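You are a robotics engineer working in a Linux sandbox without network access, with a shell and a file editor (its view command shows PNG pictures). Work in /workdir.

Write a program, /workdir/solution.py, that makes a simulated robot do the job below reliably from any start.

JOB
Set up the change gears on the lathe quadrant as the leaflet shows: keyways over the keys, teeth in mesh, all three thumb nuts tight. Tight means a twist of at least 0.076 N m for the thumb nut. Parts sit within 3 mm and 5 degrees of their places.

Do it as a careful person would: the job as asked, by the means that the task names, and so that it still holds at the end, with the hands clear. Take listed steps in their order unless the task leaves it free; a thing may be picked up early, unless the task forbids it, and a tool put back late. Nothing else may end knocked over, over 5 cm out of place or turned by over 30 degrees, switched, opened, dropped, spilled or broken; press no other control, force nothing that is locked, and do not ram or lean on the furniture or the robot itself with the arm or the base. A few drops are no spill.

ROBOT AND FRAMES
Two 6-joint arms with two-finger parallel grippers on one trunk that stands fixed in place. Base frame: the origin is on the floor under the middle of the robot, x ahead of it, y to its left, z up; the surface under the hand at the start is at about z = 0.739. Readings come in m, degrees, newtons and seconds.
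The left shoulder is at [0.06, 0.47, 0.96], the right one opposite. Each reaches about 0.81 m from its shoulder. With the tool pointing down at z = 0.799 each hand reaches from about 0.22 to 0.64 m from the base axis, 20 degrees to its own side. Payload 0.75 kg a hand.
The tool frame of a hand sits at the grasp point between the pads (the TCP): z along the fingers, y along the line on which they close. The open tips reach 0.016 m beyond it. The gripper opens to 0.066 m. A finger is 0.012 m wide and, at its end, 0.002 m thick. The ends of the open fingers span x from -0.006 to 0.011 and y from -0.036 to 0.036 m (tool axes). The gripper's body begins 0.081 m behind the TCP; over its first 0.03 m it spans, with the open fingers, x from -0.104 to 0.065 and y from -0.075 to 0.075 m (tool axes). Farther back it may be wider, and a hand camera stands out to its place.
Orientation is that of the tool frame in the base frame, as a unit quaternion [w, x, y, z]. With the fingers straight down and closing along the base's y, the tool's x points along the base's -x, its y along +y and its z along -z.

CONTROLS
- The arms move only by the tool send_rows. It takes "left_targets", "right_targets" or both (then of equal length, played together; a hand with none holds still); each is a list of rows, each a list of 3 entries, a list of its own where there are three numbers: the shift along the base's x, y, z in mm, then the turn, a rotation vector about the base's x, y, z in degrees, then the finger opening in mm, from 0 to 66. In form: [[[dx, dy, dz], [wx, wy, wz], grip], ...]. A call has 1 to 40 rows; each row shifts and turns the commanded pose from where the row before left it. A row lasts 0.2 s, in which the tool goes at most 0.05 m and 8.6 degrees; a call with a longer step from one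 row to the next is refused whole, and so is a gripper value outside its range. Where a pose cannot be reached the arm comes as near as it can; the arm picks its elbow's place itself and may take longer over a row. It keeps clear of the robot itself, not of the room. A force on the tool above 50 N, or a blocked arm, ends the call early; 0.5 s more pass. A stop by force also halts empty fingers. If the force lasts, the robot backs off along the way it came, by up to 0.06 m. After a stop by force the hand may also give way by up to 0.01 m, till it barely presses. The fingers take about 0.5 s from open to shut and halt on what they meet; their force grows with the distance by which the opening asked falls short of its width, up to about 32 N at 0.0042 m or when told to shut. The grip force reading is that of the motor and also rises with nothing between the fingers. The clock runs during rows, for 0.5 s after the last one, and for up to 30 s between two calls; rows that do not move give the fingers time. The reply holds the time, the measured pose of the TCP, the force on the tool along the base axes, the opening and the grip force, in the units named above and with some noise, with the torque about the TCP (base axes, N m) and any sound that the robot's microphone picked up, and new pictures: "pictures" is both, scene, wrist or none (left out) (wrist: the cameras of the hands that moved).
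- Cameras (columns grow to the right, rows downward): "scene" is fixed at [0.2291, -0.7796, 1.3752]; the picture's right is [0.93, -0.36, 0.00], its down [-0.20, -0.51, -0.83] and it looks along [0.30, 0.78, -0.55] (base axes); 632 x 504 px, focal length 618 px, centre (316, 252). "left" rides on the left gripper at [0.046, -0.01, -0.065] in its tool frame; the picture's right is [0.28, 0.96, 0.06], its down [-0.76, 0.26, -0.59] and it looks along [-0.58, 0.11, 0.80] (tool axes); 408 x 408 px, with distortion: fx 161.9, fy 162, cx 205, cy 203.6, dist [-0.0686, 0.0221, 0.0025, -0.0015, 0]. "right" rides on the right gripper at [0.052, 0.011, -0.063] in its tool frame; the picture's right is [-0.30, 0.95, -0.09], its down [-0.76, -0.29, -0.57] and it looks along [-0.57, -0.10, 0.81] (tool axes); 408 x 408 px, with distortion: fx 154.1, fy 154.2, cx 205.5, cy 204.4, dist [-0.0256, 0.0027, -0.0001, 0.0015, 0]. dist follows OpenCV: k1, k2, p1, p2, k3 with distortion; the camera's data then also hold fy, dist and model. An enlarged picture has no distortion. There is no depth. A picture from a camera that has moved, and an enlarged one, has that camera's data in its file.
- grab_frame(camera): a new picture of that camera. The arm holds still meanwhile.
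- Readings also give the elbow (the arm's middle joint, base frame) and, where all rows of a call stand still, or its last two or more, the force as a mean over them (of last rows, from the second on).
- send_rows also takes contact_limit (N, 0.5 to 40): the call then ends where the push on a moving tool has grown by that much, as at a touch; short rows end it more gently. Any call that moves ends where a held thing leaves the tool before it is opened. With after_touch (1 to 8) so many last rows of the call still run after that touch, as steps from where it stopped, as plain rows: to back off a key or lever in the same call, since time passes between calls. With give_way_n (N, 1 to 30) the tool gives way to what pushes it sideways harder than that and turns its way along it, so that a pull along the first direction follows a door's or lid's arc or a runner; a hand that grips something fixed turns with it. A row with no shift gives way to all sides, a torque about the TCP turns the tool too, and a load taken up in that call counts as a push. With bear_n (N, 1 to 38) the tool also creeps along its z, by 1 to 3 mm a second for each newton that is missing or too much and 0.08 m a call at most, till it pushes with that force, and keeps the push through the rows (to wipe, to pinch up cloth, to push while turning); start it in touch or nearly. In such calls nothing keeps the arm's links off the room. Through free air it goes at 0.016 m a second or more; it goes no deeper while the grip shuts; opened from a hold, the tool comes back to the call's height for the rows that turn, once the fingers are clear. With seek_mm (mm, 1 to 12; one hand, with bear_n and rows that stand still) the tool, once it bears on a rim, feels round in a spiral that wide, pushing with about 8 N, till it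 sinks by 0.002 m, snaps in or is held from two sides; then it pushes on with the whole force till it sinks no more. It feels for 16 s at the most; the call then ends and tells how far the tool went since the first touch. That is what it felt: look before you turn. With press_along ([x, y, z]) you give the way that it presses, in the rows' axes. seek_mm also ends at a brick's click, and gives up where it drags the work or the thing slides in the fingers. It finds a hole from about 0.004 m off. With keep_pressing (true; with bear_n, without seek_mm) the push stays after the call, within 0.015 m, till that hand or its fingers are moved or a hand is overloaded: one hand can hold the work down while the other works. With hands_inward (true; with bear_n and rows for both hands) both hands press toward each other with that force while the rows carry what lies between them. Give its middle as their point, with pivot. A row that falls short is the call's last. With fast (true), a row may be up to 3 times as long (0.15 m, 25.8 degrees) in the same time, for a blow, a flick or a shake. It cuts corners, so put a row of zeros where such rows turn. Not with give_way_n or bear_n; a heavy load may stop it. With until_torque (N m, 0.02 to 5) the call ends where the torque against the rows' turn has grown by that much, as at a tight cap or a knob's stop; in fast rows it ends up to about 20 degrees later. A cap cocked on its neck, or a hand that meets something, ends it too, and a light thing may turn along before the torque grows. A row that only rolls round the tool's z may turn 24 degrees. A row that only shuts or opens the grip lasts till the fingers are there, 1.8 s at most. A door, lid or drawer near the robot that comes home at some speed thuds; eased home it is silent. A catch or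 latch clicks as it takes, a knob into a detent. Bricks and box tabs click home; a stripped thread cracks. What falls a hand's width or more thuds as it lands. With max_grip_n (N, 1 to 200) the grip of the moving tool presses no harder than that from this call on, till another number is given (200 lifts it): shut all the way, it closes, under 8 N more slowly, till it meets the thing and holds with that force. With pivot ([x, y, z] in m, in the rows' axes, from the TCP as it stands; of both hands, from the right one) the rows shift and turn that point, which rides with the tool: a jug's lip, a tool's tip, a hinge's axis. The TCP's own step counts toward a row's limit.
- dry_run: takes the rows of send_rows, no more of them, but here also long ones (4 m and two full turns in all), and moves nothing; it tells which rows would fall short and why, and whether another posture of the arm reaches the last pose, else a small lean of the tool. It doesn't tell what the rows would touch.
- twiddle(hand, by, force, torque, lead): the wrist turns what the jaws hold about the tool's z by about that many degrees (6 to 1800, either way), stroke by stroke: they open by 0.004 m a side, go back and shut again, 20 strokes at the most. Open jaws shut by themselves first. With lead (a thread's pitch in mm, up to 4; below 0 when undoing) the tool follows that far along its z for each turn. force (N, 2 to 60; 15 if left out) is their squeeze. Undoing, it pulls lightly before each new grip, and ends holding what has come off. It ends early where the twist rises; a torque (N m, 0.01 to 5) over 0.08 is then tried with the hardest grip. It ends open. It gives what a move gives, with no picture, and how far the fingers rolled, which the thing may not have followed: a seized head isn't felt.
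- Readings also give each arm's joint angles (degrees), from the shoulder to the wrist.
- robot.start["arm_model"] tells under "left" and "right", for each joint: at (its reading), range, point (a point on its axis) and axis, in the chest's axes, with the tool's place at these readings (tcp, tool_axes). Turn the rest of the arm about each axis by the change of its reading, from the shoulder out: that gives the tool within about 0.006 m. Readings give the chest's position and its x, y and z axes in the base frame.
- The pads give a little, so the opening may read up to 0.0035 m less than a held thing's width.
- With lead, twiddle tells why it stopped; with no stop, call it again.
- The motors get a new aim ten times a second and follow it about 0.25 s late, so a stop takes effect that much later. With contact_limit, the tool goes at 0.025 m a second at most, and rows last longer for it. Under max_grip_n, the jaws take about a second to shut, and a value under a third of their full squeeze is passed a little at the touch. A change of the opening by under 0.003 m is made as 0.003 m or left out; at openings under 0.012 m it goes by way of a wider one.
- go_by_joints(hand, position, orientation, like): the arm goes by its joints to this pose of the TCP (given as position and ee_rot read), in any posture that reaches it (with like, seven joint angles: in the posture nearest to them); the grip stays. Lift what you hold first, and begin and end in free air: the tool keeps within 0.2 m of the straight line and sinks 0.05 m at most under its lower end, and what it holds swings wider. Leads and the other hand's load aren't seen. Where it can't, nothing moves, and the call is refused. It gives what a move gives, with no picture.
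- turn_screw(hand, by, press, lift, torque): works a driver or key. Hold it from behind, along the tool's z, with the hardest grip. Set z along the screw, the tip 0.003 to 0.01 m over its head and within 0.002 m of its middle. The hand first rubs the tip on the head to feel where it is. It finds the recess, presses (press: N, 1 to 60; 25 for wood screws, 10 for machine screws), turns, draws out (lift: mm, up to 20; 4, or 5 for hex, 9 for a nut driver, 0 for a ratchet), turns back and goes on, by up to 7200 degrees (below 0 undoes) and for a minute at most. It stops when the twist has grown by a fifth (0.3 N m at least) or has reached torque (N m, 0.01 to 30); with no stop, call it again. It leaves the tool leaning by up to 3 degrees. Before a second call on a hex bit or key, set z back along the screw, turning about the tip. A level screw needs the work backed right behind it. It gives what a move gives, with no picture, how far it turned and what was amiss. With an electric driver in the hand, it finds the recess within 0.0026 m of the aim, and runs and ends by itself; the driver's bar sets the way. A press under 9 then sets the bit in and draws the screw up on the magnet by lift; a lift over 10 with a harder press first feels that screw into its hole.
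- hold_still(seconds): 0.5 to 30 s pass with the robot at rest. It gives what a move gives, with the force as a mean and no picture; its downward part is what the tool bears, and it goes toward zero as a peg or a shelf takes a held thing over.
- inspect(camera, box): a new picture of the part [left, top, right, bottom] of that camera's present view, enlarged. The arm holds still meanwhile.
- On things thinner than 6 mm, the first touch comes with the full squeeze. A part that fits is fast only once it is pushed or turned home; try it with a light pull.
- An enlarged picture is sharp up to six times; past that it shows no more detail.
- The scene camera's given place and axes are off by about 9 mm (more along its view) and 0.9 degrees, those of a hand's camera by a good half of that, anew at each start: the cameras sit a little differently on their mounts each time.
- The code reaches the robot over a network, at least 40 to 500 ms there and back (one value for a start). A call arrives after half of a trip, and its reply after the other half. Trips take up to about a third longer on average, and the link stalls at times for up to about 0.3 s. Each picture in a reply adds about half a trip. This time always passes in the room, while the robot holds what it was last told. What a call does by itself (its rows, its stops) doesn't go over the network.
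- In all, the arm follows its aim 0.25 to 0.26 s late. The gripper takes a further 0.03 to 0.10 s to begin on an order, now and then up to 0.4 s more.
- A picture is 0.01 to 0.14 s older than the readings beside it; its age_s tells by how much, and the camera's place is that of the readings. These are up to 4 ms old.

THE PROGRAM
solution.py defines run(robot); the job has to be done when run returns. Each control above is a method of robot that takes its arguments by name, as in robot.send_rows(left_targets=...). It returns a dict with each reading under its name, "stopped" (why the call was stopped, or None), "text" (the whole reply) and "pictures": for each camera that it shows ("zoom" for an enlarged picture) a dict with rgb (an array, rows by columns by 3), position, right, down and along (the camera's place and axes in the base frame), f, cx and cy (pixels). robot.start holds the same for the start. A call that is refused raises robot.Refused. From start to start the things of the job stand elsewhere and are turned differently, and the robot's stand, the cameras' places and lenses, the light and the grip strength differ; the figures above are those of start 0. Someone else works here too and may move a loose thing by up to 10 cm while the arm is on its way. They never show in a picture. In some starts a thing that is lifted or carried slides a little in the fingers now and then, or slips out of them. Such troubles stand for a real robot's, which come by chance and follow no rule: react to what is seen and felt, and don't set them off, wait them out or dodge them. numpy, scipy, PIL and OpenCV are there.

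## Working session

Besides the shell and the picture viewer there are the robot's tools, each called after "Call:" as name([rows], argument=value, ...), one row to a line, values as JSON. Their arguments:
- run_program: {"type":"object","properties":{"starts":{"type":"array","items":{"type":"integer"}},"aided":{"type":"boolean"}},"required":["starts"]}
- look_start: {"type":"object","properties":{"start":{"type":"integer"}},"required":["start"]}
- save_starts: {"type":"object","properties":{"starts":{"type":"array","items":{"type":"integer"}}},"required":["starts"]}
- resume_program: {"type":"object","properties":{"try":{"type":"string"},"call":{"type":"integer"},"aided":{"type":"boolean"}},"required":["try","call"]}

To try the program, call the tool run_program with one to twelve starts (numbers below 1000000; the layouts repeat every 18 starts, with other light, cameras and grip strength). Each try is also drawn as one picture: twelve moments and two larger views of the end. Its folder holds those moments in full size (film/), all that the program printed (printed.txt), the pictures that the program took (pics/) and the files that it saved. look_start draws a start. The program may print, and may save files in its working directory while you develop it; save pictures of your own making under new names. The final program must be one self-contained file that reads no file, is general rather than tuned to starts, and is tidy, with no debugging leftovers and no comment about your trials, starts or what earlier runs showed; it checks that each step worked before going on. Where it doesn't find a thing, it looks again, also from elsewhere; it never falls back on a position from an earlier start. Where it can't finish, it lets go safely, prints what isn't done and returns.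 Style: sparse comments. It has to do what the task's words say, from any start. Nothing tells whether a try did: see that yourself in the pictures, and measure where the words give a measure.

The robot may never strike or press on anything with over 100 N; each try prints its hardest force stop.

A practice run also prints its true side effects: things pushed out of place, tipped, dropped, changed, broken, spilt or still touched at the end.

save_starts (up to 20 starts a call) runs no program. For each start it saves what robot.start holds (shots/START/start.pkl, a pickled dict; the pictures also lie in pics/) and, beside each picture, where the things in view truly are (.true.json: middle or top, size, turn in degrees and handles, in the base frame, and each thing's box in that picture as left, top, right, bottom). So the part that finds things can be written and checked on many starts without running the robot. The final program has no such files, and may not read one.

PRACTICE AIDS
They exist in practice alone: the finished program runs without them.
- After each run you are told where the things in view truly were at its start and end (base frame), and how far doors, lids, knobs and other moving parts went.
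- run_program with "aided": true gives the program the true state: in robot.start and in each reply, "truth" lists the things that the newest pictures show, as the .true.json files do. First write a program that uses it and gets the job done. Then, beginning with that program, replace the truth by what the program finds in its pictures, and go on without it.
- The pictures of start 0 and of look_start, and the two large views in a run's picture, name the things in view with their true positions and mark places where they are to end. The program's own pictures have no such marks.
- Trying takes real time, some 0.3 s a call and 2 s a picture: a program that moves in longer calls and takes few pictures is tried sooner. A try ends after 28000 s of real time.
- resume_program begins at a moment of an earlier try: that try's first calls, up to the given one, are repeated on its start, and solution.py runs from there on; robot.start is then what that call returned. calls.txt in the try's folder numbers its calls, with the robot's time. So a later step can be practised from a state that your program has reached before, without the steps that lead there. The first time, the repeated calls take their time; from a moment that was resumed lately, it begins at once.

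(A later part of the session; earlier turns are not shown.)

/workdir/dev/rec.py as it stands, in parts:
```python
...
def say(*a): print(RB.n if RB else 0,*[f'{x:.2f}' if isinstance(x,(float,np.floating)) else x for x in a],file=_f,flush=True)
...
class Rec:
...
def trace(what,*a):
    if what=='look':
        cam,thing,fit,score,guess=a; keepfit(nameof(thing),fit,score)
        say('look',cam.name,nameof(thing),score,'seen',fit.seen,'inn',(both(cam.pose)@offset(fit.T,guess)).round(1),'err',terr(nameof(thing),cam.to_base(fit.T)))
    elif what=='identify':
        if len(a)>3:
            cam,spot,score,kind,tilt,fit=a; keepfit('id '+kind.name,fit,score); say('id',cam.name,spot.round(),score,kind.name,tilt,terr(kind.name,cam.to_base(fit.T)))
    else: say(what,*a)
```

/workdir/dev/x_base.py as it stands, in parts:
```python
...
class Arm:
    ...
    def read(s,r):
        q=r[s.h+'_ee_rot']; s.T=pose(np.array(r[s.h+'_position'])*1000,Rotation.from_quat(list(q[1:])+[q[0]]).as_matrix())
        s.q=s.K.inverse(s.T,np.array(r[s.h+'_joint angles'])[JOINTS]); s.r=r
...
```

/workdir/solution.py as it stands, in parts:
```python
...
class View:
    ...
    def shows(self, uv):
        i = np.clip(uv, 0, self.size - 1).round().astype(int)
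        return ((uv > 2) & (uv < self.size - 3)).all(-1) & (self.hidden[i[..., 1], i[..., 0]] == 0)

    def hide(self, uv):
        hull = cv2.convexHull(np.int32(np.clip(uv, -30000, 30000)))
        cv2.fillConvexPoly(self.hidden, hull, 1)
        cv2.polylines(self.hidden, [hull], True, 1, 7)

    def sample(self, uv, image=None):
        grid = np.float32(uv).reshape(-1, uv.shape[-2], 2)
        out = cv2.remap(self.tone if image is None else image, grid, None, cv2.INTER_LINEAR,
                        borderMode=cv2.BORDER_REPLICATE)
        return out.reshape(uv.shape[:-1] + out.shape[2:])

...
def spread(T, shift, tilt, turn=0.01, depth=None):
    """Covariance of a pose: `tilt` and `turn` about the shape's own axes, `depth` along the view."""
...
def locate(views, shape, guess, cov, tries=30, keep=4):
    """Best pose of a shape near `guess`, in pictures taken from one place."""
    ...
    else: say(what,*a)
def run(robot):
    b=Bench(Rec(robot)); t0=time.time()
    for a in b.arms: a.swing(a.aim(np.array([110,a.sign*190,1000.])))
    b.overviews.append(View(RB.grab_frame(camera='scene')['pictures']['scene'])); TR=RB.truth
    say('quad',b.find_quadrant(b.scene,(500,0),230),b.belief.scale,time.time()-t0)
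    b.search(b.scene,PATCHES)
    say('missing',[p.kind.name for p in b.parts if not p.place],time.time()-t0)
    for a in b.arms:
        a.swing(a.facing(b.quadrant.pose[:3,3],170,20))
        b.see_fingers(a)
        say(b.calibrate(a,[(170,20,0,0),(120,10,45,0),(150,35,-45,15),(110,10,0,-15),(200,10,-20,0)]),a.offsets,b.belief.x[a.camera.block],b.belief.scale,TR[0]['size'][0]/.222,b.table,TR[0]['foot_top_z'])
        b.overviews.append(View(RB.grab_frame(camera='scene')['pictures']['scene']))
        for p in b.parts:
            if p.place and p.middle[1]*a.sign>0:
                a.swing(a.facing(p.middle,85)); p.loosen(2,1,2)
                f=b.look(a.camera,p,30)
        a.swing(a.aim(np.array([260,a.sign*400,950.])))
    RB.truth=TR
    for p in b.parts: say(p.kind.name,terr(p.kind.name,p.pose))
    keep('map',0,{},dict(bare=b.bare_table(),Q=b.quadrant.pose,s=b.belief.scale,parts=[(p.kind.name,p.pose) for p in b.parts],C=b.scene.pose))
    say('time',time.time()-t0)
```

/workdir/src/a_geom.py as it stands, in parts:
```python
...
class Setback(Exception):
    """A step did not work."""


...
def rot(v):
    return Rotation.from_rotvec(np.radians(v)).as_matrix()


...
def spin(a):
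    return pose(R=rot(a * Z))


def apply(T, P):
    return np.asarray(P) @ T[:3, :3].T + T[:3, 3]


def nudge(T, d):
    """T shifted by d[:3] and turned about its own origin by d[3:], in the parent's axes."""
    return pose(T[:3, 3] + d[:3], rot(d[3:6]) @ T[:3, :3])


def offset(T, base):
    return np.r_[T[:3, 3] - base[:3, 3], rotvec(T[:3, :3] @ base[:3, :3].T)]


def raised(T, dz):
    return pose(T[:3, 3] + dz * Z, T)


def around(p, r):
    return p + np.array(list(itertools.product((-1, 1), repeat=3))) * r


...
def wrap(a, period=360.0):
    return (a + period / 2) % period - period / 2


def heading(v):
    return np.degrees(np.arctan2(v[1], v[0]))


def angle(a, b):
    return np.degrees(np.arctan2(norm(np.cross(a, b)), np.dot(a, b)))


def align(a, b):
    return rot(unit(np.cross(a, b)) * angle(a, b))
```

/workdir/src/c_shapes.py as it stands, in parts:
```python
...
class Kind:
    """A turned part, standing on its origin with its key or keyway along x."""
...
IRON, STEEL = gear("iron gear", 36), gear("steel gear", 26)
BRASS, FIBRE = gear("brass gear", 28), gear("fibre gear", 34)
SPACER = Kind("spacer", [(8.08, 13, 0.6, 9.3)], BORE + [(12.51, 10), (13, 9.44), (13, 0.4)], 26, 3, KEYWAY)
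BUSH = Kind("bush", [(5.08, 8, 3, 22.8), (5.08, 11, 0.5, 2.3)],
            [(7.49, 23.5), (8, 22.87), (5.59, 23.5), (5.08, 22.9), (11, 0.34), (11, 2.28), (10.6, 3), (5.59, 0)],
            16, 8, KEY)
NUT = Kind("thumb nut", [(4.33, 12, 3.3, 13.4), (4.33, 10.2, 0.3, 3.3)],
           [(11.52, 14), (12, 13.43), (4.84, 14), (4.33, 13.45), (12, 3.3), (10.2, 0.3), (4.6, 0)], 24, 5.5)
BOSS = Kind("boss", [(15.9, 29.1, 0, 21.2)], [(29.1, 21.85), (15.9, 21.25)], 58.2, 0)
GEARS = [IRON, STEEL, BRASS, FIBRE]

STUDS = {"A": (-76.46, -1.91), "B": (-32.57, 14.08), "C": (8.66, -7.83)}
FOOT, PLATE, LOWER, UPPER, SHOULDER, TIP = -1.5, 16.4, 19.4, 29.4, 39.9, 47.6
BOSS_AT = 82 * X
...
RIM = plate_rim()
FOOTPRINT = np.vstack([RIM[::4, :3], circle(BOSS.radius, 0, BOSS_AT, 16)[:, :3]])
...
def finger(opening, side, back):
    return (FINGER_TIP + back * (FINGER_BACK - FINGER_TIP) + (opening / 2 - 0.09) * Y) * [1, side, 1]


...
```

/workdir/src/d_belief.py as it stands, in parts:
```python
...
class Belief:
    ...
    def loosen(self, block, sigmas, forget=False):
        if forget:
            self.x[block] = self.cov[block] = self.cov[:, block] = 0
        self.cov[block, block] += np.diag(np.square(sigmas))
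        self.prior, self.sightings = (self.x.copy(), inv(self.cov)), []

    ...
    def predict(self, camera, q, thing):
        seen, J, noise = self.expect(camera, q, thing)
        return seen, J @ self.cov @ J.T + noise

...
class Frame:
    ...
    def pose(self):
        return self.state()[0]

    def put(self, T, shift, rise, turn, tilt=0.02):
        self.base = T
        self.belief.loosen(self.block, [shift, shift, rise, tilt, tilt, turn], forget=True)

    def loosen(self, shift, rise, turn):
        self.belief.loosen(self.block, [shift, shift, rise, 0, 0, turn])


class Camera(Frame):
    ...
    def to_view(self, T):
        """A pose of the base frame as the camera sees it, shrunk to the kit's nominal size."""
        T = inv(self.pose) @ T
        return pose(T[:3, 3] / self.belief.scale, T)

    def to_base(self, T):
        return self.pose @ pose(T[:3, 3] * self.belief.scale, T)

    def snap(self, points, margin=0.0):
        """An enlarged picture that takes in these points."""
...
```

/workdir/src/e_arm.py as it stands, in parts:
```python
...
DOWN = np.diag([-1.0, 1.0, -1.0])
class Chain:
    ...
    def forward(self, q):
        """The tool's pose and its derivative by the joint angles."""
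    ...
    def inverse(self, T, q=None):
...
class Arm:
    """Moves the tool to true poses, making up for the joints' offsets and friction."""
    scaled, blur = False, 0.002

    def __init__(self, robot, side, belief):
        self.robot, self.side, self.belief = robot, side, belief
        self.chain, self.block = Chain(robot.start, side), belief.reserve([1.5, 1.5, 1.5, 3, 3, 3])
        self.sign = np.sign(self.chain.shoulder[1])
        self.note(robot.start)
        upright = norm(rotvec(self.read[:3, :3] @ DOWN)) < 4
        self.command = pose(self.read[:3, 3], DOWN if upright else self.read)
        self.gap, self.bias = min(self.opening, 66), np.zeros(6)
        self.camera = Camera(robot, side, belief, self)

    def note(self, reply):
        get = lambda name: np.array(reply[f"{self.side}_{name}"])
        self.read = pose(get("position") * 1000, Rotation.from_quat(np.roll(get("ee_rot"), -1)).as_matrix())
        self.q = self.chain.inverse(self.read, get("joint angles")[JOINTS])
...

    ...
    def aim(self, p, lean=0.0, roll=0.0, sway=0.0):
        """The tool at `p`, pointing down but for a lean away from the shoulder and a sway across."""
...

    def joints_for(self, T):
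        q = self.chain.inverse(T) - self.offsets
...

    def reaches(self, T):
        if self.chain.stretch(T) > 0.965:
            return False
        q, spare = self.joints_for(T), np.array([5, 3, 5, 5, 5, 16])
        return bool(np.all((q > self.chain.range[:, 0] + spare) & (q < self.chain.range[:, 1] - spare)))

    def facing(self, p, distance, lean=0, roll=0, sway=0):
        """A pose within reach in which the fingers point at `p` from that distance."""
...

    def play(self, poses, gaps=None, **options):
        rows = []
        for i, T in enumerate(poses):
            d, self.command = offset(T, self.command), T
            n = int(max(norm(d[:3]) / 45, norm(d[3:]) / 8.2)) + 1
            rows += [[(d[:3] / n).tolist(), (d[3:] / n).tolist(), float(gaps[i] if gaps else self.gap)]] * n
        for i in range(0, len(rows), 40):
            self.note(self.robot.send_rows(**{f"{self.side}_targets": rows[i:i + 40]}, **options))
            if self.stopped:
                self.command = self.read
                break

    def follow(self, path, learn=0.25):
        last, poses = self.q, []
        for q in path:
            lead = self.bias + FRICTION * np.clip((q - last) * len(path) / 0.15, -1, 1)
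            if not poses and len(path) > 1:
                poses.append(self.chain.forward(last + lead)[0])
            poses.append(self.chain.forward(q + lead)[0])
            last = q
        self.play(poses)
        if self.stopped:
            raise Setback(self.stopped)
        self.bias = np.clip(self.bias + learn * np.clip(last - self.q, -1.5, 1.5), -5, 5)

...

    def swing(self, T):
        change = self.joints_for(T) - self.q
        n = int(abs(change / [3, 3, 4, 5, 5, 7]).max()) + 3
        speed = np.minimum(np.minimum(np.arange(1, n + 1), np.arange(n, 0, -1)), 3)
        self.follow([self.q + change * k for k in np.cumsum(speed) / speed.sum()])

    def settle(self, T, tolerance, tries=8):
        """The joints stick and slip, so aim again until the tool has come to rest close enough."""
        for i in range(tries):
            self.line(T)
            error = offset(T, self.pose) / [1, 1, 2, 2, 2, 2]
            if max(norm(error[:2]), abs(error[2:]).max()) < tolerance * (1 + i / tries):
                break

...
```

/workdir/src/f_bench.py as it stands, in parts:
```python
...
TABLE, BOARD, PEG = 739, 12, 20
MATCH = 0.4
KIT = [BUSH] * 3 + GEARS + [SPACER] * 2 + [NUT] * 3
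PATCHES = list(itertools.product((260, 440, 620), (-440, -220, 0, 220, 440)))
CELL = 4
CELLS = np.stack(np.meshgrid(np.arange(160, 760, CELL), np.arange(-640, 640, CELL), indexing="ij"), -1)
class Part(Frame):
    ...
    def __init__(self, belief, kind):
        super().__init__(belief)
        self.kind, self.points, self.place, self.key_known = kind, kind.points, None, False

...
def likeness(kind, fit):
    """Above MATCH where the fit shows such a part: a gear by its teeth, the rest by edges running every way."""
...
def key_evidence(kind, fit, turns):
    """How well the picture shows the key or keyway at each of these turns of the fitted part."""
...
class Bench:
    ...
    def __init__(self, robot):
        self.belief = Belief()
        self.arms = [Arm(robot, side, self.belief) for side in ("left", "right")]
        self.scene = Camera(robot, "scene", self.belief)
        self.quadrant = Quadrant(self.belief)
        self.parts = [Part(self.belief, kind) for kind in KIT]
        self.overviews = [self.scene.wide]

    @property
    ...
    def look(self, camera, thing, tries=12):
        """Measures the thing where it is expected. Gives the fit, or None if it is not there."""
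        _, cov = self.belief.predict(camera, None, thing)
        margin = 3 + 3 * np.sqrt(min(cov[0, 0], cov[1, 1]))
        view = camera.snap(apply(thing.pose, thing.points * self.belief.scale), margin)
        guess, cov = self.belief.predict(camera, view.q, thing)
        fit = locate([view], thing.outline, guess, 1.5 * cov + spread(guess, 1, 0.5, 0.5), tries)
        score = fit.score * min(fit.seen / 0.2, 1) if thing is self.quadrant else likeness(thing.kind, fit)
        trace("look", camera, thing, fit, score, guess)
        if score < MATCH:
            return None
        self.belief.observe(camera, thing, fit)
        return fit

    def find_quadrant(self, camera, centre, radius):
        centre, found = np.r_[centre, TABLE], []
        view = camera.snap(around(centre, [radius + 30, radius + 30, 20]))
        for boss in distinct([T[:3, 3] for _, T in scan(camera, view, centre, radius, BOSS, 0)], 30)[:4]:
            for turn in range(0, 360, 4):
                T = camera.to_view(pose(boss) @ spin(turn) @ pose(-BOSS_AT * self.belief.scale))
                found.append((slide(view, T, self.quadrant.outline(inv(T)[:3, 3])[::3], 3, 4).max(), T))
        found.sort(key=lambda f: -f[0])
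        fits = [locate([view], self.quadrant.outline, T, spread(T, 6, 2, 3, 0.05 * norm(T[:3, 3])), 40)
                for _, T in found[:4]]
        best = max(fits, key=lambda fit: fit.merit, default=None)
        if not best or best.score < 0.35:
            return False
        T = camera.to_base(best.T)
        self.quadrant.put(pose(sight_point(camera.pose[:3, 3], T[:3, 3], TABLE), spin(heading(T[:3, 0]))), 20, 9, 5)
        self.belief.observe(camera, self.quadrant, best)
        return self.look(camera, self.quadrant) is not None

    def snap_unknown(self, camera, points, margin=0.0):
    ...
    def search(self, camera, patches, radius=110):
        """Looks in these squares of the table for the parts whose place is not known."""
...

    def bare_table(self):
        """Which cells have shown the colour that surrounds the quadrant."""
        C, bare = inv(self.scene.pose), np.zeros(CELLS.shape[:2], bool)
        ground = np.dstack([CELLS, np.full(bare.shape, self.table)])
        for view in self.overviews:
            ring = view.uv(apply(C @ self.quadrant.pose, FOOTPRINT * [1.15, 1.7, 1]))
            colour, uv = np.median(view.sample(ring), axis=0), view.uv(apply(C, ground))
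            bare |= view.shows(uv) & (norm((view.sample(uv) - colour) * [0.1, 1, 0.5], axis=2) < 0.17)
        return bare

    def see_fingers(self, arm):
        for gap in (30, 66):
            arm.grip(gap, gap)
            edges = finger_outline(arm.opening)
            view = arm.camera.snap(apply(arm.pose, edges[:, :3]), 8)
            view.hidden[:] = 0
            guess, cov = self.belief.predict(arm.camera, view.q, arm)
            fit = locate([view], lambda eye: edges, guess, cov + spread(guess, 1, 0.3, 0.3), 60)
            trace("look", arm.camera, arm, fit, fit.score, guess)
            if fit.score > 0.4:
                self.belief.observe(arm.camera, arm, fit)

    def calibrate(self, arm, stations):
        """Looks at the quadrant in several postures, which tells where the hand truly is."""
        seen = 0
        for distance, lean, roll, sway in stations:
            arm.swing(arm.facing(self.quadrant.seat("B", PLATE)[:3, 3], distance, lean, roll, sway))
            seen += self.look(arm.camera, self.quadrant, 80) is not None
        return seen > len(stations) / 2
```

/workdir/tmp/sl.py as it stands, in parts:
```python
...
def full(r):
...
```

```bash
cd /workdir && python3 - <<'E'
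p='src/c_shapes.py'; s=open(p).read()
s=s.replace('''GEARS = [''','''STUD = Kind("stud", [(-1, 5, 0, 23.5)], [(5, 23.5)], 10, 9)
GEARS = [''')
s+='''

def hand_points(opening):
    fingers = np.vstack([finger(opening, side, back) for side in (-1, 1) for back in (0, .07, .15, .25, .4, .6, .8, 1)])
    body = list(itertools.product(np.linspace(-104, 65, 9), np.linspace(-75, 75, 8), [-81]))
    camera = list(itertools.product((35, 55, 72), (-35, -12, 12, 35), [-62]))
    return np.vstack([fingers, (fingers[::2] + fingers[1::2]) / 2, body, camera])
'''
open(p,'w').write(s)

p='src/d_belief.py'; s=open(p).read()
s=s.replace('''    def loosen(self, shift, rise, turn):
        self.belief.loosen(self.block, [shift, shift, rise, 0, 0, turn])
''','''    def loosen(self, shift, rise, turn, now=None):
        """Allows that the thing has moved, to about `now` if that is given."""
        if now is not None:
            self.base = nudge(now, -self.belief.x[self.block])
        self.belief.loosen(self.block, [shift, shift, rise, 0, 0, turn])
''')
open(p,'w').write(s)

p='src/a_geom.py'; s=open(p).read()
a=s.index("def align")
s=s[:a]+'''def level(T):
    return pose(T[:3, 3], spin(heading(T[:3, 0])))
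'''
open(p,'w').write(s)

p='src/e_arm.py'; s=open(p).read()
s=s.replace('''        self.gap, self.bias = min(self.opening, 66), np.zeros(6)
''','''        self.gap, self.bias, self.part, self.hold = min(self.opening, 66), np.zeros(6), None, None
''')
s=s.replace('''    """Moves the tool to true poses, making up for the joints' offsets and friction."""''','''    """Moves the tool to true poses. `hold` is the pose of the held `part` in the tool's frame."""''')
a=s.index("    def play("); b=s.index("    def follow(")
s=s[:a]+'''    def play(self, poses, gaps=None, turn=8.2, **options):
        rows = []
        for i, T in enumerate(poses):
            d, self.command = offset(T, self.command), T
            n = int(max(norm(d[:3]) / 45, norm(d[3:]) / turn)) + 1
            rows += [[(d[:3] / n).tolist(), (d[3:] / n).tolist(), float(gaps[i] if gaps else self.gap)]] * n
        for i in range(0, len(rows), 40):
            self.note(self.robot.send_rows(**{f"{self.side}_targets": rows[i:i + 40]}, **options))
            if self.stopped:
                self.command = self.read
                break

'''+s[b:]
a=s.index("    def swing("); b=s.index("    def settle(")
s=s[:a]+'''    def swing(self, T):
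        """Goes by the joints, but without sagging on the way."""
        change, start, path = self.joints_for(T) - self.q, self.pose[2, 3], []
        n = int(abs(change / [3, 3, 4, 5, 5, 7]).max()) + 3
        speed = np.minimum(np.minimum(np.arange(1, n + 1), np.arange(n, 0, -1)), 3)
        for k in np.cumsum(speed) / speed.sum():
            q = self.q + self.offsets + change * k
            F = self.chain.forward(q)[0]
            path.append(self.chain.inverse(raised(F, start + k * (T[2, 3] - start) - F[2, 3]), q) - self.offsets)
        self.follow(path)

'''+s[b:]
s+='''
    def roll(self, by, lead=0.0, step=7.5, **options):
        turns = np.linspace(0, by, int(np.ceil(abs(by) / step)) + 1)[1:]
        self.play([self.command @ pose(lead * a / 360 * Z) @ spin(a) for a in turns], turn=step + 0.5, **options)

    def clasp(self, width):
        """Shuts the fingers gently and tells whether they hold something that wide."""
        self.grip(*np.maximum(np.arange(min(self.gap, width + 7), width - 7, -3.2), 0), 0)
        return abs(self.opening + 1 - width) < 2.5

    def release(self, width):
        self.line(self.pose, learn=0)
        self.grip(width - 2, width + 2, width + 6, width + 6)
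'''
open(p,'w').write(s)

p='src/f_bench.py'; s=open(p).read()
a=s.index("    def bare_table"); b=s.index("    def see_fingers")
s=s[:a]+'''    def map_boards(self, view):
        """Maps the distance to the boards, which are told from the table by their warmer colour."""
        C = inv(self.scene.pose)
        table = np.median(view.sample(view.uv(apply(C @ self.quadrant.pose, FOOTPRINT * [1.15, 1.7, 1]))), axis=0)
        wood, free = np.ones(CELLS.shape[:2], np.uint8), np.ones(CELLS.shape[:2], np.uint8)
        for z in (self.table, self.table + BOARD):
            uv = view.uv(apply(C, np.dstack([CELLS, np.full(wood.shape, z)])))
            wood &= view.shows(uv) & ((view.sample(uv) - table) @ [0, 1, 0.5] > 0.3)
        wood = cv2.morphologyEx(wood, cv2.MORPH_OPEN, cv2.getStructuringElement(cv2.MORPH_ELLIPSE, (11, 11)))
        for contour in cv2.findContours(wood, cv2.RETR_EXTERNAL, cv2.CHAIN_APPROX_SIMPLE)[0]:
            cv2.fillConvexPoly(free, np.int32(cv2.boxPoints(cv2.minAreaRect(contour)).round()), 0)
        outside, inside = (cv2.distanceTransform(mask, cv2.DIST_L2, 5) for mask in (free, 1 - free))
        self.board_map = CELL * (outside - inside)

    def board_gap(self, P):
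        i = np.clip((P[..., :2] - CELLS[0, 0]) / CELL, 0, np.array(CELLS.shape[:2]) - 1).round().astype(int)
        return self.board_map[i[..., 0], i[..., 1]]

    def obstacles(self, but):
        """Upright cylinders (x, y, radius, top) round all things except those at the place `but`."""
        scale, Q, solids = self.belief.scale, self.quadrant.pose, self.quadrant.solids
        plate = np.c_[RIM[::6, :2] * 0.8, np.tile([0, 14, 0, PLATE], (len(RIM[::6]), 1))]
        rows = [[*apply(Q, scale * np.r_[x, y, 0])[:2], r * scale, Q[2, 3] + top * scale]
                for x, y, _, r, _, top in np.vstack([solids, plate])]
        rows += [[*part.middle[:2], part.kind.radius * scale, apply(part.pose, part.points * scale)[:, 2].max()]
                 for part in self.parts if part.place == "table"]
        return np.array([row for row in rows if norm(row[:2] - but[:2]) > 4])

    def clearance(self, P, obstacles):
        """Room between these points and all else. A gap above a thing counts twice."""
        x, y, radius, top = obstacles.T[:, :, None]
        things = np.maximum(np.hypot(P[:, 0] - x, P[:, 1] - y) - radius, 2 * (P[:, 2] - top))
        height = P[:, 2] - self.table
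        boards = np.maximum(self.board_gap(P) - 2, 2 * (height - BOARD))
        stand = np.maximum(P[:, 0] - STAND[0], P[:, 2] - STAND[1]) / 2
        return min(things.min(), boards.min(), stand.min(), 2 * height.min())

    def measure(self, camera, kind, T, shift, tilt, turn):
        """Pose of a part that is about at `T`, from one picture alone; None if it is not there."""
        view = camera.snap(apply(T, kind.points * self.belief.scale), 3 + 2 * shift)
        guess = camera.to_view(T)
        fit = locate([view], kind.outline, guess, spread(guess, shift, tilt, turn), int(20 + 10 * tilt))
        trace("measure", camera, kind, fit, likeness(kind, fit), guess)
        return camera.to_base(fit.T) if likeness(kind, fit) > MATCH else None

    def study(self, camera, part):
        """Measures a loose part closely, with the way its key points."""
        part.key_known = False
        part.loosen(2, 0.3, 3)
        fit = self.look(camera, part, 30)
        if not fit:
            part.place = None
            raise Setback(f"a {part.kind.name} is not where it was")
        T = part.pose
        if len(part.kind.key):
            turns = np.arange(0, 360, 360 / (part.kind.teeth or 180))
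            key = camera.to_base(fit.T @ spin(turns[key_evidence(part.kind, fit, turns).argmax()]))
            T = T @ spin(heading((inv(T) @ key)[:3, 0]))
        part.loosen(0, 0, 1, level(T) if angle(T[:3, 2], Z) < 5 else T)
        part.key_known = True

'''+s[b:]
a=s.index("    def calibrate(")
s=s[:a].rstrip()+"\n"
s=s.replace("        self.overviews = [self.scene.wide]\n","        self.board_map = None\n")
s=s.replace("MATCH = 0.4\n","STAND = (165, 845)  # front and top of the robot's stand\nMATCH = 0.4\n")
open(p,'w').write(s)
E
cat > src/g_hands.py <<'E'
from f_bench import *
#---


# ---------------------------------------------------------------- taking and moving things

CRUISE = 105  # height of the tool over the table on its way
LEANS = range(-35, 46, 5)


def grasp(kind, T, scale, turn, lean):
    """The tool's pose for taking the part at `T`, with the fingers leaning toward the heading `turn`."""
    if angle(T[:3, 2], Z) < 12:
        z, depth = kind.grip_z * scale + 4.5 * abs(np.sin(np.radians(lean))), 0
    else:
        z, depth = kind.height / 2 * scale + 1.3, 4 * norm(T[:2, 2])
    pad = np.array([0 if kind is NUT and not depth and not lean else 2.5, 0, 16.2 - depth])
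    return pose(apply(T, z * Z), rot(turn * Z) @ rot(-lean * Y) @ DOWN) @ pose(-pad)


def setting(hold):
    """How awkward it is to set down a part that is held like this, and the tool's lean for it."""
    upright = heading(-hold[[2, 0], 2])
    leans = wrap(upright + np.array([0, 90, -90]))
    return min(zip(abs(leans - leans.clip(-35, 40)) + [0, 28, 28], leans.clip(-35, 40)))


class Hands(Bench):
    """One arm works at a time while the other stands by."""

    def __init__(self, robot):
        super().__init__(robot)
        self.resting = set()

    def nearest_arm(self, p):
        return min(self.arms, key=lambda arm: norm(p[:2] - arm.chain.shoulder[:2]))

    def rise(self, arm):
        lack = self.table + CRUISE - arm.pose[2, 3]
        if lack > 6:
            arm.line(raised(arm.pose, lack))

    def rest(self, arm):
        if arm not in self.resting:
            self.rise(arm)
            arm.swing(arm.aim(np.array([260, 420 * arm.sign, 960])))
            self.resting.add(arm)

    def travel(self, arm, T):
        self.rest(self.arms[arm is self.arms[0]])
        self.resting.discard(arm)
        self.rise(arm)
        lack = self.table + CRUISE - T[2, 3]
        arm.swing(raised(T, max(lack, 0)))
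        if lack > 3:
            arm.line(T)

    def clear_view(self):
        for arm in self.arms:
            self.rise(arm)
            arm.line(raised(arm.pose, max(990 - arm.pose[2, 3], 0)), 20)
            arm.swing(arm.aim(np.array([110, 190 * arm.sign, 1000])))
        self.resting.clear()

    def peer(self, p, distance, *posture):
        arm = self.nearest_arm(p)
        self.travel(arm, arm.facing(p, distance, *posture))
        if arm.gap < 66:
            arm.grip(66)
        return arm.camera

    def locate_quadrant(self):
        self.clear_view()
        if not any(self.find_quadrant(self.scene, (x, 0), 230) for x in (500, 330)) and not any(
                self.find_quadrant(self.peer(np.r_[p, TABLE], 260), p, 130)
                for p in itertools.product((520, 330), (-90, 90))):
            raise Failure("the quadrant cannot be found")

    def watch_quadrant(self, arm, shift=1.0, turn=0.7):
        self.quadrant.loosen(shift, 0.1, turn)
        if not self.look(arm.camera, self.quadrant, int(10 + 8 * turn)):
            self.quadrant.loosen(20, 0.1, 10)
            if not self.look(arm.camera, self.quadrant, 150):
                self.quadrant.found = False
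                raise Setback("the quadrant is not where it was")

    def calibrate(self, arm, postures):
        """Looks at the quadrant in several postures, which tells where the hand truly is."""
        seen = 0
        for posture in postures:
            self.travel(arm, arm.facing(self.quadrant.seat("B", PLATE)[:3, 3], *posture))
            seen += bool(self.look(arm.camera, self.quadrant, 80))
        if seen <= len(postures) / 2:
            self.quadrant.found = False
            raise Setback(f"the {arm.side} camera does not show the quadrant")

    def locate_parts(self):
        """Looks for each lost part round where it was, then over the whole table from two sides."""
        for part in self.missing:
            if not part.place and part.middle[2] > TABLE / 2:
                p = np.r_[part.middle[:2], self.table]
                self.search(self.peer(p, 190), around(p, 62)[::2, :2], 62)
        if self.missing:
            self.clear_view()
            self.search(self.scene, PATCHES)
        for p in sorted(PATCHES, key=lambda p: min(
                (norm(part.middle[:2] - p) for part in self.parts
                 if part.place == "table" and part.kind in [lost.kind for lost in self.missing]), default=0)):
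            if self.missing:
                p = np.r_[p, self.table]
                self.search(self.peer(p, 190), around(p, 56)[::2, :2], 56)

    def strain(self, arm, T, opening, obstacles):
        """How ill a pose of the tool suits the arm and the room there is."""
        stretch = arm.chain.stretch(T)
        if stretch > 0.965:
            return np.inf
        roll = wrap(heading(T[:3, 1]) - 90 - heading(T[:3, 3] - arm.chain.shoulder))
        tight = max(5.5 - self.clearance(apply(T, hand_points(opening)), obstacles), 0)
        return (roll / 75) ** 2 + 300 * max(stretch - 0.92, 0) + 2 * tight ** 2

    def opening_for(self, kind):
        return min(kind.width * self.belief.scale + 10, 66)

    def suits(self, arm, kind, T, obstacles):
        """How ill the tool's pose suits putting a part on its stud."""
        lean = angle(T[:3, 2], -Z)
        return np.inf if lean > 23 else 0.3 * lean + self.strain(arm, T, kind.width * self.belief.scale + 6, obstacles)

    def plan_grasp(self, arm, part, seat=None):
        """The best grasp, as the tool's pose in the part's frame; if it can be, one that also suits the seat."""
        T, options, here = part.pose, [], self.obstacles(part.middle)
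        there = None if seat is None else self.obstacles(seat[:3, 3])
        tipped = 12 <= angle(T[:3, 2], Z) <= 168
        for turn in heading(T[:3, 2]) + np.array([0, 180]) if tipped else range(0, 360, 10):
            if part.kind is BUSH and not tipped and abs(wrap(turn - heading(T[:3, 0]), 180)) > 35:
                continue
            for lean in LEANS:
                G = grasp(part.kind, T, self.belief.scale, turn, lean)
                cost = 0.3 * abs(lean) + self.strain(arm, G, self.opening_for(part.kind), here)
                options.append((cost + 30 + setting(inv(G) @ T)[0], [G]))
                if seat is not None and cost < np.inf and not tipped:
                    end = seat @ inv(T) @ G
                    options.append((cost + self.suits(arm, part.kind, end, there), [G, end]))
        for cost, poses in sorted(options, key=lambda o: o[0]):
            if cost < 400 and all(map(arm.reaches, poses)):
                trace("plan", part.kind.name, arm.side, cost, [(round(angle(G[:3, 2], -Z)), round(arm.chain.stretch(G), 2), round(arm.joints_for(G)[5])) for G in poses])
                return inv(T) @ poses[0]
        raise Setback(f"a {part.kind.name} is out of reach")

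    def lower(self, arm, at, z, end):
        """Lowers the tool through the poses `at(z)`, and gives the height that it got to."""
        while True:
            z = max(z - 3.5, end)
            arm.line(at(z), learn=0)
            lag = arm.pose[2, 3] - at(z)[2, 3]
            trace("lower", z, offset(arm.pose, at(z)).round(1))
            if lag > 3.2 or z == end:
                return z + lag

    def close_in(self, arm, where, depth, look):
        """Brings the open fingers down round a thing, `depth` below its top."""
        look()
        arm.settle(raised(where(), depth + 4), 0.8)
        look()
        T = where()
        arm.line(raised(T, 1), 3, learn=0)
        if arm.pose[2, 3] > T[2, 3] + 4.5:
            raise Setback("the fingers met something")
        arm.settle(T, 0.6, 4)
        trace("close_in", offset(arm.pose, T).round(1))

    def pick(self, part, seat=None):
        arm, kind, scale = self.nearest_arm(part.middle), part.kind, self.belief.scale
        self.study(self.peer(part.middle, 85), part)
        grip, depth = self.plan_grasp(arm, part, seat), kind.height - kind.grip_z
        if angle(part.pose[:3, 2], Z) >= 12:
            depth = kind.radius + 8
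        self.travel(arm, raised(part.pose @ grip, depth + 25))
        arm.grip(self.opening_for(kind))

        def look():
            part.loosen(0.7, 0.2, 0.5)
            if not self.look(arm.camera, part):
                raise Setback(f"a {kind.name} has moved")

        self.close_in(arm, lambda: part.pose @ grip, depth, look)
        if not arm.clasp(kind.width * scale):
            raise Setback(f"the fingers missed a {kind.name}")
        arm.part, arm.hold, part.place = part, inv(arm.pose) @ part.pose, "hand"
        trace("clasp", arm.opening, kind.width * scale)
        arm.line(raised(arm.pose, 15), 2.5, learn=0)
        self.rise(arm)
        self.watch_hold(arm)
        return arm

    def watch_hold(self, arm):
        for doubt in ((1, 2, 3), (4, 12, 15)):
            T = self.measure(arm.camera, arm.part.kind, arm.pose @ arm.hold, *doubt)
            if T is not None:
                arm.hold = inv(arm.pose) @ T
                return
        raise Setback(f"the {arm.part.kind.name} is not seen between the fingers")

    def free_spot(self, arm, kind, way):
        cells = CELLS[::3, ::3].reshape(-1, 2)
        things = np.vstack([self.obstacles(np.zeros(2))[:, :3]] + [apply(T, FOOTPRINT) * [1, 1, 0] for T in way])
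        room = np.minimum((norm(cells[:, None] - things[:, :2], axis=2) - things[:, 2]).min(1), self.board_gap(cells))
        lack = np.maximum(kind.radius + 55 - room, 0) + np.maximum(240 - cells[:, 0], 0)
        return cells[(10 * lack + norm(cells - [290, 270 * arm.sign], axis=1)).argmin()]

    def set_aside(self, arm, way=()):
        """Sets the held part down on the table, upright if the grip allows."""
        part, scale, options = arm.part, self.belief.scale, []
        spot, obstacles = self.free_spot(arm, part.kind, way), self.obstacles(np.zeros(2))
        for turn in range(0, 360, 20):
            T = spin(turn) @ pose(R=rot(-setting(arm.hold)[1] * Y) @ DOWN)
            P = apply(T @ arm.hold, part.kind.points * scale)
            lowest = min(P[:, 2].min(), apply(T, hand_points(arm.opening))[:, 2].min() - 1.5)
            T[:3, 3] = np.r_[spot - P[:, :2].mean(0), self.table - lowest]
            options.append((not arm.reaches(T), self.strain(arm, T, arm.opening + 6, obstacles), T))
        T = min(options, key=lambda o: o[:2])[2]
        self.travel(arm, raised(T, 12))
        arm.settle(raised(T, 6), 1.5, 3)
        self.lower(arm, lambda z: raised(T, z), 6, -2)
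        self.let_go(arm, "table")
        self.rise(arm)

    def let_go(self, arm, place):
        part, T = arm.part, arm.pose @ arm.hold
        arm.release(arm.opening + 1)
        if angle(T[:3, 2], Z) < 40:
            part.put(level(T), 3, 2, 5)
        else:
            part.put(T, 3, 2, 5, 10)
        arm.part, part.place = None, place

    def way_to(self, goals):
        """Poses of the quadrant up to one of the goals, as clear of the boards as can be."""
        start, options = self.quadrant.pose, []
        for (i, goal), bulge in itertools.product(enumerate(goals), range(-45, 46, 15)):
            d = offset(goal, start)
            way = [nudge(start, d * k + np.r_[bulge * np.sin(np.pi * k) * Y, 0, 0, 0])
                   for k in np.linspace(0, 1, int(norm(d[:3]) / 35) + 2)[1:]]
            gaps = np.array([self.board_gap(apply(T, FOOTPRINT * self.belief.scale)).min() for T in way])
            options.append((np.sum(np.maximum(25 - gaps, 0) ** 2) + 2 * abs(bulge) + 100 * i, way))
        return min(options, key=lambda o: o[0])[1]

    def clear_way(self, way):
        hulls = [ConvexHull(apply(T, FOOTPRINT * self.belief.scale)[:, :2]).equations for T in way]
        for part in self.parts:
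            if part.place == "table" and min((hull @ np.r_[part.middle[:2], 1]).max() for hull in hulls) < (
                    part.kind.radius + 25) and self.board_gap(part.middle) > -part.kind.radius:
                self.set_aside(self.pick(part), way)

    def slide_quadrant(self, way, handle, z):
        """Slides the quadrant along the way by stud C or what is on it. Gives the arm, still holding on."""
        scale, start, options = self.belief.scale, self.quadrant.pose, []
        seat = self.quadrant.seat("C", z)
        obstacles = self.obstacles(seat[:3, 3])
        for arm, turn, lean in itertools.product(self.arms, range(-90, 91, 10), range(0, 46, 5)):
            G = grasp(handle, seat, scale, turn, lean)
            end = way[-1] @ inv(start) @ G
            cost = self.strain(arm, G, self.opening_for(handle), obstacles)
            options.append((cost + 0.3 * lean + 300 * max(arm.chain.stretch(end) - 0.9, 0), arm, G, end))
        for cost, arm, G, end in sorted(options, key=lambda o: o[0]):
            if cost < 400 and arm.reaches(G) and arm.reaches(end):
                break
        else:
            raise Failure("the quadrant is out of reach")
        trace("slide", arm.side, cost, angle(G[:3, 2], -Z), heading(G[:3, 2]), arm.chain.stretch(G), arm.chain.stretch(end))
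        grip = inv(start) @ G
        self.travel(arm, raised(G, 50))
        arm.grip(self.opening_for(handle))
        self.close_in(arm, lambda: self.quadrant.pose @ grip, 22, lambda: self.watch_quadrant(arm))
        if not arm.clasp(handle.width * scale):
            raise Setback("the fingers missed the quadrant")
        grip, lead = inv(self.quadrant.pose) @ arm.pose, np.zeros(6)
        for goal in way + way[-1:]:
            arm.line(nudge(goal @ grip, lead), learn=0)
            T = level(arm.pose @ inv(grip))
            self.quadrant.loosen(0, 0, 0, raised(T, self.quadrant.pose[2, 3] - T[2, 3]))
            self.watch_quadrant(arm, 4, 4)
            lead[:2] = np.clip(lead + 0.6 * offset(goal @ grip, arm.pose), -25, 25)[:2]
            trace("sliding", offset(self.quadrant.pose, goal).round(1), offset(arm.pose, goal @ grip).round(1), arm.opening)
        return arm
E
cat > src/h_job.py <<'E'
from g_hands import *
#---


# ---------------------------------------------------------------- the job

LEAFLET = [(BUSH, "A", PLATE), (BUSH, "B", PLATE), (BUSH, "C", PLATE),
           (IRON, "B", LOWER), (STEEL, "A", LOWER), (SPACER, "C", LOWER),
           (BRASS, "B", UPPER), (FIBRE, "C", UPPER), (SPACER, "A", UPPER),
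           (NUT, "A", TIP), (NUT, "B", TIP), (NUT, "C", TIP)]
KEY_TURNS = {"A": -0.8, "B": 0.0, "C": -3.0}
MATES = {STEEL: IRON, FIBRE: BRASS}
PITCH, STROKE = 1.25, 290


class Job(Hands):

    def __init__(self, robot):
        super().__init__(robot)
        self.refused, self.keys, self.home = robot.Refused, dict(KEY_TURNS), None

    def persist(self, step, *args, tries=8):
        """Repeats a step until it works, putting things in order after each setback."""
        trouble = None
        for _ in range(tries):
            try:
                if trouble:
                    self.recover()
                return step(*args)
            except (Setback, self.refused) as setback:
                trouble = setback
                trace("SETBACK", setback)
        raise Failure(trouble)

    def recover(self):
        for arm in self.arms:
            if arm.part and arm.opening < 6:
                self.let_go(arm, None)
            elif arm.part:
                self.set_aside(arm)
            elif arm.gap < arm.opening:
                arm.release(arm.opening + 1)
        if not self.quadrant.found:
            self.locate_quadrant()

    def survey(self):
        self.locate_quadrant()
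        overview = self.scene.snap(around([450, 0, TABLE], [300, 640, 0]))
        self.search(self.scene, PATCHES)
        for arm in self.arms:
            self.travel(arm, arm.facing(self.quadrant.pose[:3, 3], 170, 20))
            self.see_fingers(arm)
            self.persist(self.calibrate, arm, [(170, 20, 0, 0), (120, 10, 45, 0), (150, 35, -45, 15),
                                               (110, 10, 0, -15), (200, 10, -20, 0)], tries=3)
        self.map_boards(overview)

    def draw_near(self):
        """Brings the quadrant to where both hands can work on it from straight above."""
        self.locate_parts()
        Q, scale = self.quadrant.pose, self.belief.scale
        middle = np.mean([self.quadrant.seat(stud, 0)[:3, 3] for stud in "AC"], axis=0)
        dx = max(285 - middle[0], STAND[0] + 35 - apply(Q, FOOTPRINT * scale)[:, 0].min())
        way = self.way_to([pose([dx, y - middle[1], 0]) @ Q for y in (0, 15, -15)])
        self.clear_way(way)
        if self.home is None:
            self.home = Q
        arm = self.slide_quadrant(way, STUD, PLATE)
        arm.release(STUD.width + 4)
        self.rise(arm)
        self.watch_quadrant(arm, 3, 2)
        miss = offset(self.quadrant.pose, way[-1])
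        if norm(miss[:2]) > 12 or abs(miss[5]) > 15:
            raise Setback("the quadrant did not come along")

    def get_bearings(self):
        for arm in self.arms[::-1]:
            self.rise(arm)
            arm.grip(66)
            self.calibrate(arm, [(90, 0, roll, 0) for roll in (-140, -70, 0, 70, 140)])

    def meshing(self, kind, stud, near):
        """The turn of the gear, next to `near`, at which its teeth fall between those of its mate."""
        if kind not in MATES:
            return near
        line = heading(np.subtract(STUDS[stud], STUDS["B"]))
        turn = line + 180 + (MATES[kind].teeth * (line - self.keys["B"]) - 180) / kind.teeth
        return near + wrap(turn - near, 360 / kind.teeth)

    def thread(self, arm, stud, bottom):
        """Lowers the held part over its stud. Where it catches, lifts it, looks and aims anew."""
        kind, random = arm.part.kind, np.random.default_rng(int(arm.q[0] * 1e3) % 1000)
        entry = self.meshing(kind, stud, self.keys[stud]) if bottom == UPPER else self.keys[stud]
        final = self.meshing(kind, stud, KEY_TURNS[stud]) if bottom == LOWER else entry
        ledges = [TIP + 1] + [SHOULDER] * (bottom < SHOULDER) + [UPPER] * (kind is STEEL)
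        jog = np.zeros(6)

        def at(z):
            turn = np.interp(z, [UPPER + 3, SHOULDER - 4], [final, entry])
            return nudge(self.quadrant.seat(stud, z, turn), jog) @ inv(arm.hold)

        z = TIP + 12
        self.travel(arm, at(z))
        for attempt in range(16):
            self.watch_hold(arm)
            self.watch_quadrant(arm)
            for ledge in [ledge for ledge in ledges if ledge < z]:
                if ledge + 6 < z < TIP + 6:
                    z = self.lower(arm, at, z, ledge + 2.5)
                    if z > ledge + 5.5:
                        break
                z = ledge + 2
                arm.settle(at(z), 0.35 if kind is NUT or ledge == SHOULDER else 0.7)
                trace("ledge", ledge, offset(arm.pose, at(z)).round(1))
            else:
                z = self.lower(arm, at, z, bottom - 3)
            trace("thread", kind.name, stud, attempt, z, bottom)
            if z < bottom + 1.3:
                return
            z += 3
            jog = random.normal(size=6) * [0.4, 0.4, 0, 0, 0, 2] * min(attempt // 2 / 2, 1.5)
            arm.line(at(z), learn=0)
        raise Setback(f"the {kind.name} does not go over stud {stud}")

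    def install(self, kind, stud, bottom):
        for _ in range(4):
            loose = [part for part in self.parts if part.kind is kind and part.place == "table"]
            if self.missing:
                self.locate_parts()
                loose = [part for part in self.parts if part.kind is kind and part.place == "table"]
            if not loose:
                raise Failure(f"no {kind.name} can be found")
            seat = self.quadrant.seat(stud, bottom, self.keys[stud])
            part = min(loose, key=lambda part: norm(part.middle - seat[:3, 3]))
            arm = self.pick(part, seat)
            T = seat @ inv(arm.hold)
            if self.suits(arm, kind, T, self.obstacles(seat[:3, 3])) < 60 and arm.reaches(T, 0.4):
                break
            self.set_aside(arm)
        else:
            raise Setback(f"no grip on the {kind.name} suits stud {stud}")
        self.thread(arm, stud, bottom)
        self.let_go(arm, "table")
        arm.line(raised(arm.pose, self.quadrant.seat(stud, TIP + 40)[2, 3] - arm.pose[2, 3]), 4)
        arm.grip(66)
        self.quadrant.fitted.append((kind, np.r_[STUDS[stud], bottom]))
        try:
            self.watch_quadrant(arm, 1.5, 1.5)
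            T = self.measure(arm.camera, kind, self.quadrant.seat(stud, bottom, heading((inv(self.quadrant.pose) @ part.pose)[:3, 0])), 1.5, 1, 2)
            miss = None if T is None else offset(T, self.quadrant.seat(stud, bottom))
            trace("VERIFY", kind.name, stud, miss)
            if miss is None or norm(miss[:2]) > 1.2 or abs(miss[2]) > 1.8 or norm(miss[3:5]) > 4:
                raise Setback(f"the {kind.name} does not sit on stud {stud}")
        except Setback:
            self.quadrant.fitted.pop()
            raise
        part.place = "stud"
        if kind is not NUT:
            self.keys[stud] = miss[5]

    def tighten(self, stud):
        """Runs the nut down stroke by stroke, then pulls it tight."""
        scale, place = self.belief.scale, self.quadrant.fitted[-1][1]
        arm = self.nearest_arm(self.quadrant.seat(stud, 0)[:3, 3])

        def where():
            seat = self.quadrant.seat(stud, place[2])
            return grasp(NUT, seat, scale, heading(seat[:3, 3] - arm.chain.shoulder) + STROKE / 2, 0)

        def look():
            self.watch_quadrant(arm, 1.5, 2)
            T = self.measure(arm.camera, NUT, self.quadrant.seat(stud, place[2]), 1, 0.5, 1)
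            if T is None:
                raise Setback(f"the nut is not seen on stud {stud}")
            place[2] = (T[2, 3] - self.quadrant.pose[2, 3]) / scale

        self.travel(arm, raised(where(), 30))
        arm.grip(self.opening_for(NUT))
        self.close_in(arm, where, 9, look)
        for _ in range(14):
            arm.settle(where(), 0.45)
            trace("stroke", stud, place[2], offset(arm.pose, where()).round(1))
            if not arm.clasp(NUT.width * scale):
                raise Setback(f"the fingers missed the nut on stud {stud}")
            arm.roll(STROKE, PITCH, until_torque=0.06)
            trace("rolled", arm.q[5], arm.moment[2], arm.opening, arm.stopped)
            tight = bool(arm.stopped) and place[2] < SHOULDER + 2.5 and self.pull_tight(arm)
            arm.grip(self.opening_for(NUT))
            if tight:
                self.rise(arm)
                look()
                trace("TIGHT", stud, place[2])
                return
            arm.roll(wrap(heading(arm.pose[:3, 1]) - heading(where()[:3, 1]) + 160) - 160, step=22)
            look()
        raise Setback(f"the nut on stud {stud} does not get tight")

    def pull_tight(self, arm):
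        for _ in range(12):
            if abs(arm.q[5]) > 168:
                break
            arm.roll(4)
            trace("pull", arm.q[5], arm.moment[2], arm.opening)
            if abs(arm.moment[2]) > 0.33:
                return True
        return False

    def put_back(self):
        way = self.way_to([self.home])
        arm = self.slide_quadrant(way, NUT, SHOULDER)
        arm.release(NUT.width + 4)
        self.rise(arm)

    def work(self):
        self.survey()
        self.persist(self.draw_near)
        self.persist(self.get_bearings, tries=3)
        for kind, stud, bottom in LEAFLET:
            self.persist(self.install, kind, stud, bottom)
            if kind is NUT:
                self.persist(self.tighten, stud, tries=4)
        self.persist(self.put_back, tries=4)
        for arm in self.arms:
            self.rest(arm)
E
python3 - <<'E'
p='/workdir/src/a_geom.py'; s=open(p).read()
s=s.replace('''    """A step did not work."""
''','''    """A step did not work, but may at another try."""


class Failure(Exception):
    """The job cannot be finished."""
''')
open(p,'w').write(s)
p='/workdir/src/e_arm.py'; s=open(p).read()
s=s.replace('''    def reaches(self, T):
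        if self.chain.stretch(T) > 0.965:
            return False
        q, spare = self.joints_for(T), np.array([5, 3, 5, 5, 5, 16])
''','''    def reaches(self, T, caution=1.0):
        if self.chain.stretch(T) > 0.98 - 0.02 * caution:
            return False
        q, spare = self.joints_for(T), caution * np.array([5, 3, 5, 5, 5, 20])
''')
open(p,'w').write(s)
p='/workdir/src/g_hands.py'; s=open(p).read()
s=s.replace("if stretch > 0.965:","if stretch > 0.98:")
open(p,'w').write(s)
p='/workdir/src/f_bench.py'; s=open(p).read()
s=s.replace('''        super().__init__(belief)
        self.fitted = [(BOSS, BOSS_AT)]''','''        super().__init__(belief, pose(TABLE * Z))
        self.fitted, self.found = [(BOSS, BOSS_AT)], False''')
s=s.replace('''        return self.look(camera, self.quadrant) is not None
''','''        self.quadrant.found = bool(self.look(camera, self.quadrant))
        return self.quadrant.found
''')
s=s.replace('''        guess, cov = self.belief.predict(camera, view.q, thing)
        fit = locate([view], thing.outline''','''        if camera.arm and camera.arm.part:
            view.hide(view.uv(apply(camera.to_view(camera.arm.pose @ camera.arm.hold), camera.arm.part.points)))
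        guess, cov = self.belief.predict(camera, view.q, thing)
        fit = locate([view], thing.outline''')
open(p,'w').write(s)
p='/workdir/dev/rec.py'; s=open(p).read()
s=s.replace("    if what=='look':","    if what in('look','measure'):").replace("say('look',","say(what,")
s+='''def run(robot):
    t0=time.time(); job=Job(Rec(robot))
    try: job.work(); say('DONE')
    except Exception: say('CRASH',traceback.format_exc())
    say('time',time.time()-t0)
'''
open(p,'w').write(s)
E
cd /workdir; python3 dev/mk.py src/[a-h]_*.py dev/rec.py && python3 -m py_compile solution.py; python3 -m pyflakes solution.py 2>&1 | head; wc -l solution.py
```

```text
python3.13: No module named pyflakes
1558 solution.py
```

Call:
run_program(starts=[2], aided=true)

```text
start 2: the program ran to its end; ended at 48 s after 38 calls; force stops 0; side effects: none; picture: runs/023_start2/film.png
truly, at the start (base frame, m): lathe quadrant middle [0.555, 0.04, 0.764], turned -82.0 degrees; keyed bush middle [0.48, 0.45, 0.762], turned -2.0 degrees; keyed bush middle [0.608, 0.499, 0.751], turned -20.0 degrees; keyed bush middle [0.444, 0.3, 0.762], turned -52.0 degrees; small steel gear middle [0.615, 0.409, 0.762], turned 41.0 degrees; large iron gear middle [0.649, -0.223, 0.762], turned -72.0 degrees; small brass gear middle [0.624, -0.134, 0.762], turned -156.0 degrees; large fibre gear middle [0.606, 0.317, 0.762], turned -90.0 degrees; gear spacer middle [0.537, 0.37, 0.762], turned 175.0 degrees; gear spacer middle [0.565, -0.198, 0.762], turned -164.0 degrees; thumb nut middle [0.468, -0.148, 0.757], turned -142.0 degrees; thumb nut middle [0.635, -0.343, 0.746], turned -58.0 degrees; thumb nut middle [0.503, -0.287, 0.757], turned -172.0 degrees
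truly, at the end (base frame, m): lathe quadrant middle [0.555, 0.04, 0.764], turned -82.0 degrees; keyed bush middle [0.48, 0.45, 0.762], turned -2.0 degrees; keyed bush middle [0.608, 0.499, 0.751], turned -20.0 degrees; keyed bush middle [0.444, 0.3, 0.762], turned -52.0 degrees; small steel gear middle [0.615, 0.409, 0.762], turned 41.0 degrees; large iron gear middle [0.649, -0.223, 0.762], turned -72.0 degrees; small brass gear middle [0.624, -0.134, 0.762], turned -156.0 degrees; large fibre gear middle [0.606, 0.317, 0.762], turned -90.0 degrees; gear spacer middle [0.537, 0.37, 0.762], turned 175.0 degrees; gear spacer middle [0.565, -0.198, 0.762], turned -164.0 degrees; thumb nut middle [0.635, -0.343, 0.746], turned -58.0 degrees; thumb nut middle [0.503, -0.287, 0.757], turned -172.0 degrees; gear parts board middle [0.574, -0.196, 0.75], turned -74.0 degrees; brown postal box left front ear middle [0.278, -0.662, 0.74], turned to 0.0 degrees (shut 90.0, open 0.0); gear leaflet middle [0.835, 0.077, 0.871], turned -89.0 degrees; gear parts board middle [0.546, 0.369, 0.75], turned -95.0 degrees
truly, parts that move: brown postal box left front ear turns from 90 (shut) to 0 (open) degrees: 0 at the start, 0 to 0 on the way, 0 at the end; brown postal box left side turns from 90 (shut) to 0 (open) degrees: 0 at the start, 0 to 0 on the way, 0 at the end; brown postal box left back ear turns from 90 (shut) to 0 (open) degrees: 0 at the start, 0 to 0 on the way, 0 at the end
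```

```bash
cd /workdir && cat > tmp/o <<'E'
#!/bin/bash
# o run [grep -E pattern] [tail n]
grep -E "${2:-.}" /workdir/runs/$1/out.txt | sed 's/  */ /g; s/\[ /[/g' | tail -${3:-1000}
E
chmod +x tmp/o; tmp/o 023_start2 . 30
```

```text
31 id scene [614. 402. 752.] 1.92 steel gear 0 [-1.9 -12. -2.1 -41.8]
32 id scene [498. -286. 752.] 0.65 thumb nut 0 [-6.6 4.8 4.5 172. ]
33 id scene [477. 440. 752.] 0.78 bush 0 [-4.6 -8.1 8.7 2. ]
34 id scene [464. -149. 752.] 0.71 thumb nut 0 [-5.2 1.8 4.3 142. ]
38 CRASH Traceback (most recent call last):
 File "solution.py", line 1556, in run
 try: job.work(); say('DONE')
 ~~~~~~~~^^
 File "solution.py", line 1499, in work
 self.survey()
 ~~~~~~~~~~~^^
 File "solution.py", line 1337, in survey
 self.see_fingers(arm)
 ~~~~~~~~~~~~~~~~^^^^^
 File "solution.py", line 1001, in see_fingers
 trace("look", arm.camera, arm, fit, fit.score, guess)
 ~~~~~^^^^^^^^^^^^^^^^^^^^^^^^^^^^^^^^^^^^^^^^^^^^^^^^
 File "solution.py", line 1549, in trace
 say(what,cam.name,nameof(thing),score,'seen',fit.seen,'inn',(both(cam.pose)@offset(fit.T,guess)).round(1),'err',terr(nameof(thing),cam.to_base(fit.T)))
 ~~~~^^^^^^^^^^^^^^^^^^^^^^^^^^^^^^^^^^
 File "solution.py", line 1544, in terr
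 t=min(c,key=lambda t:norm((tpose(t)-T)[:3,3])); return np.r_[(T-tpose(t))[:3,3],wrap(heading(T[:3,0])-t['yaw'])].round(1)
 File "solution.py", line 1544, in <lambda>
 t=min(c,key=lambda t:norm((tpose(t)-T)[:3,3])); return np.r_[(T-tpose(t))[:3,3],wrap(heading(T[:3,0])-t['yaw'])].round(1)
 ~~~~~^^^
 File "solution.py", line 1539, in tpose
 def tpose(t): return pose([t['centre'][0]*1000,t['centre'][1]*1000,t['foot_top_z'][0]*1000],rot(t['yaw']*Z))
 ~^^^^^^^^^^^^^^
KeyError: 'foot_top_z'
38 time 44.73
```

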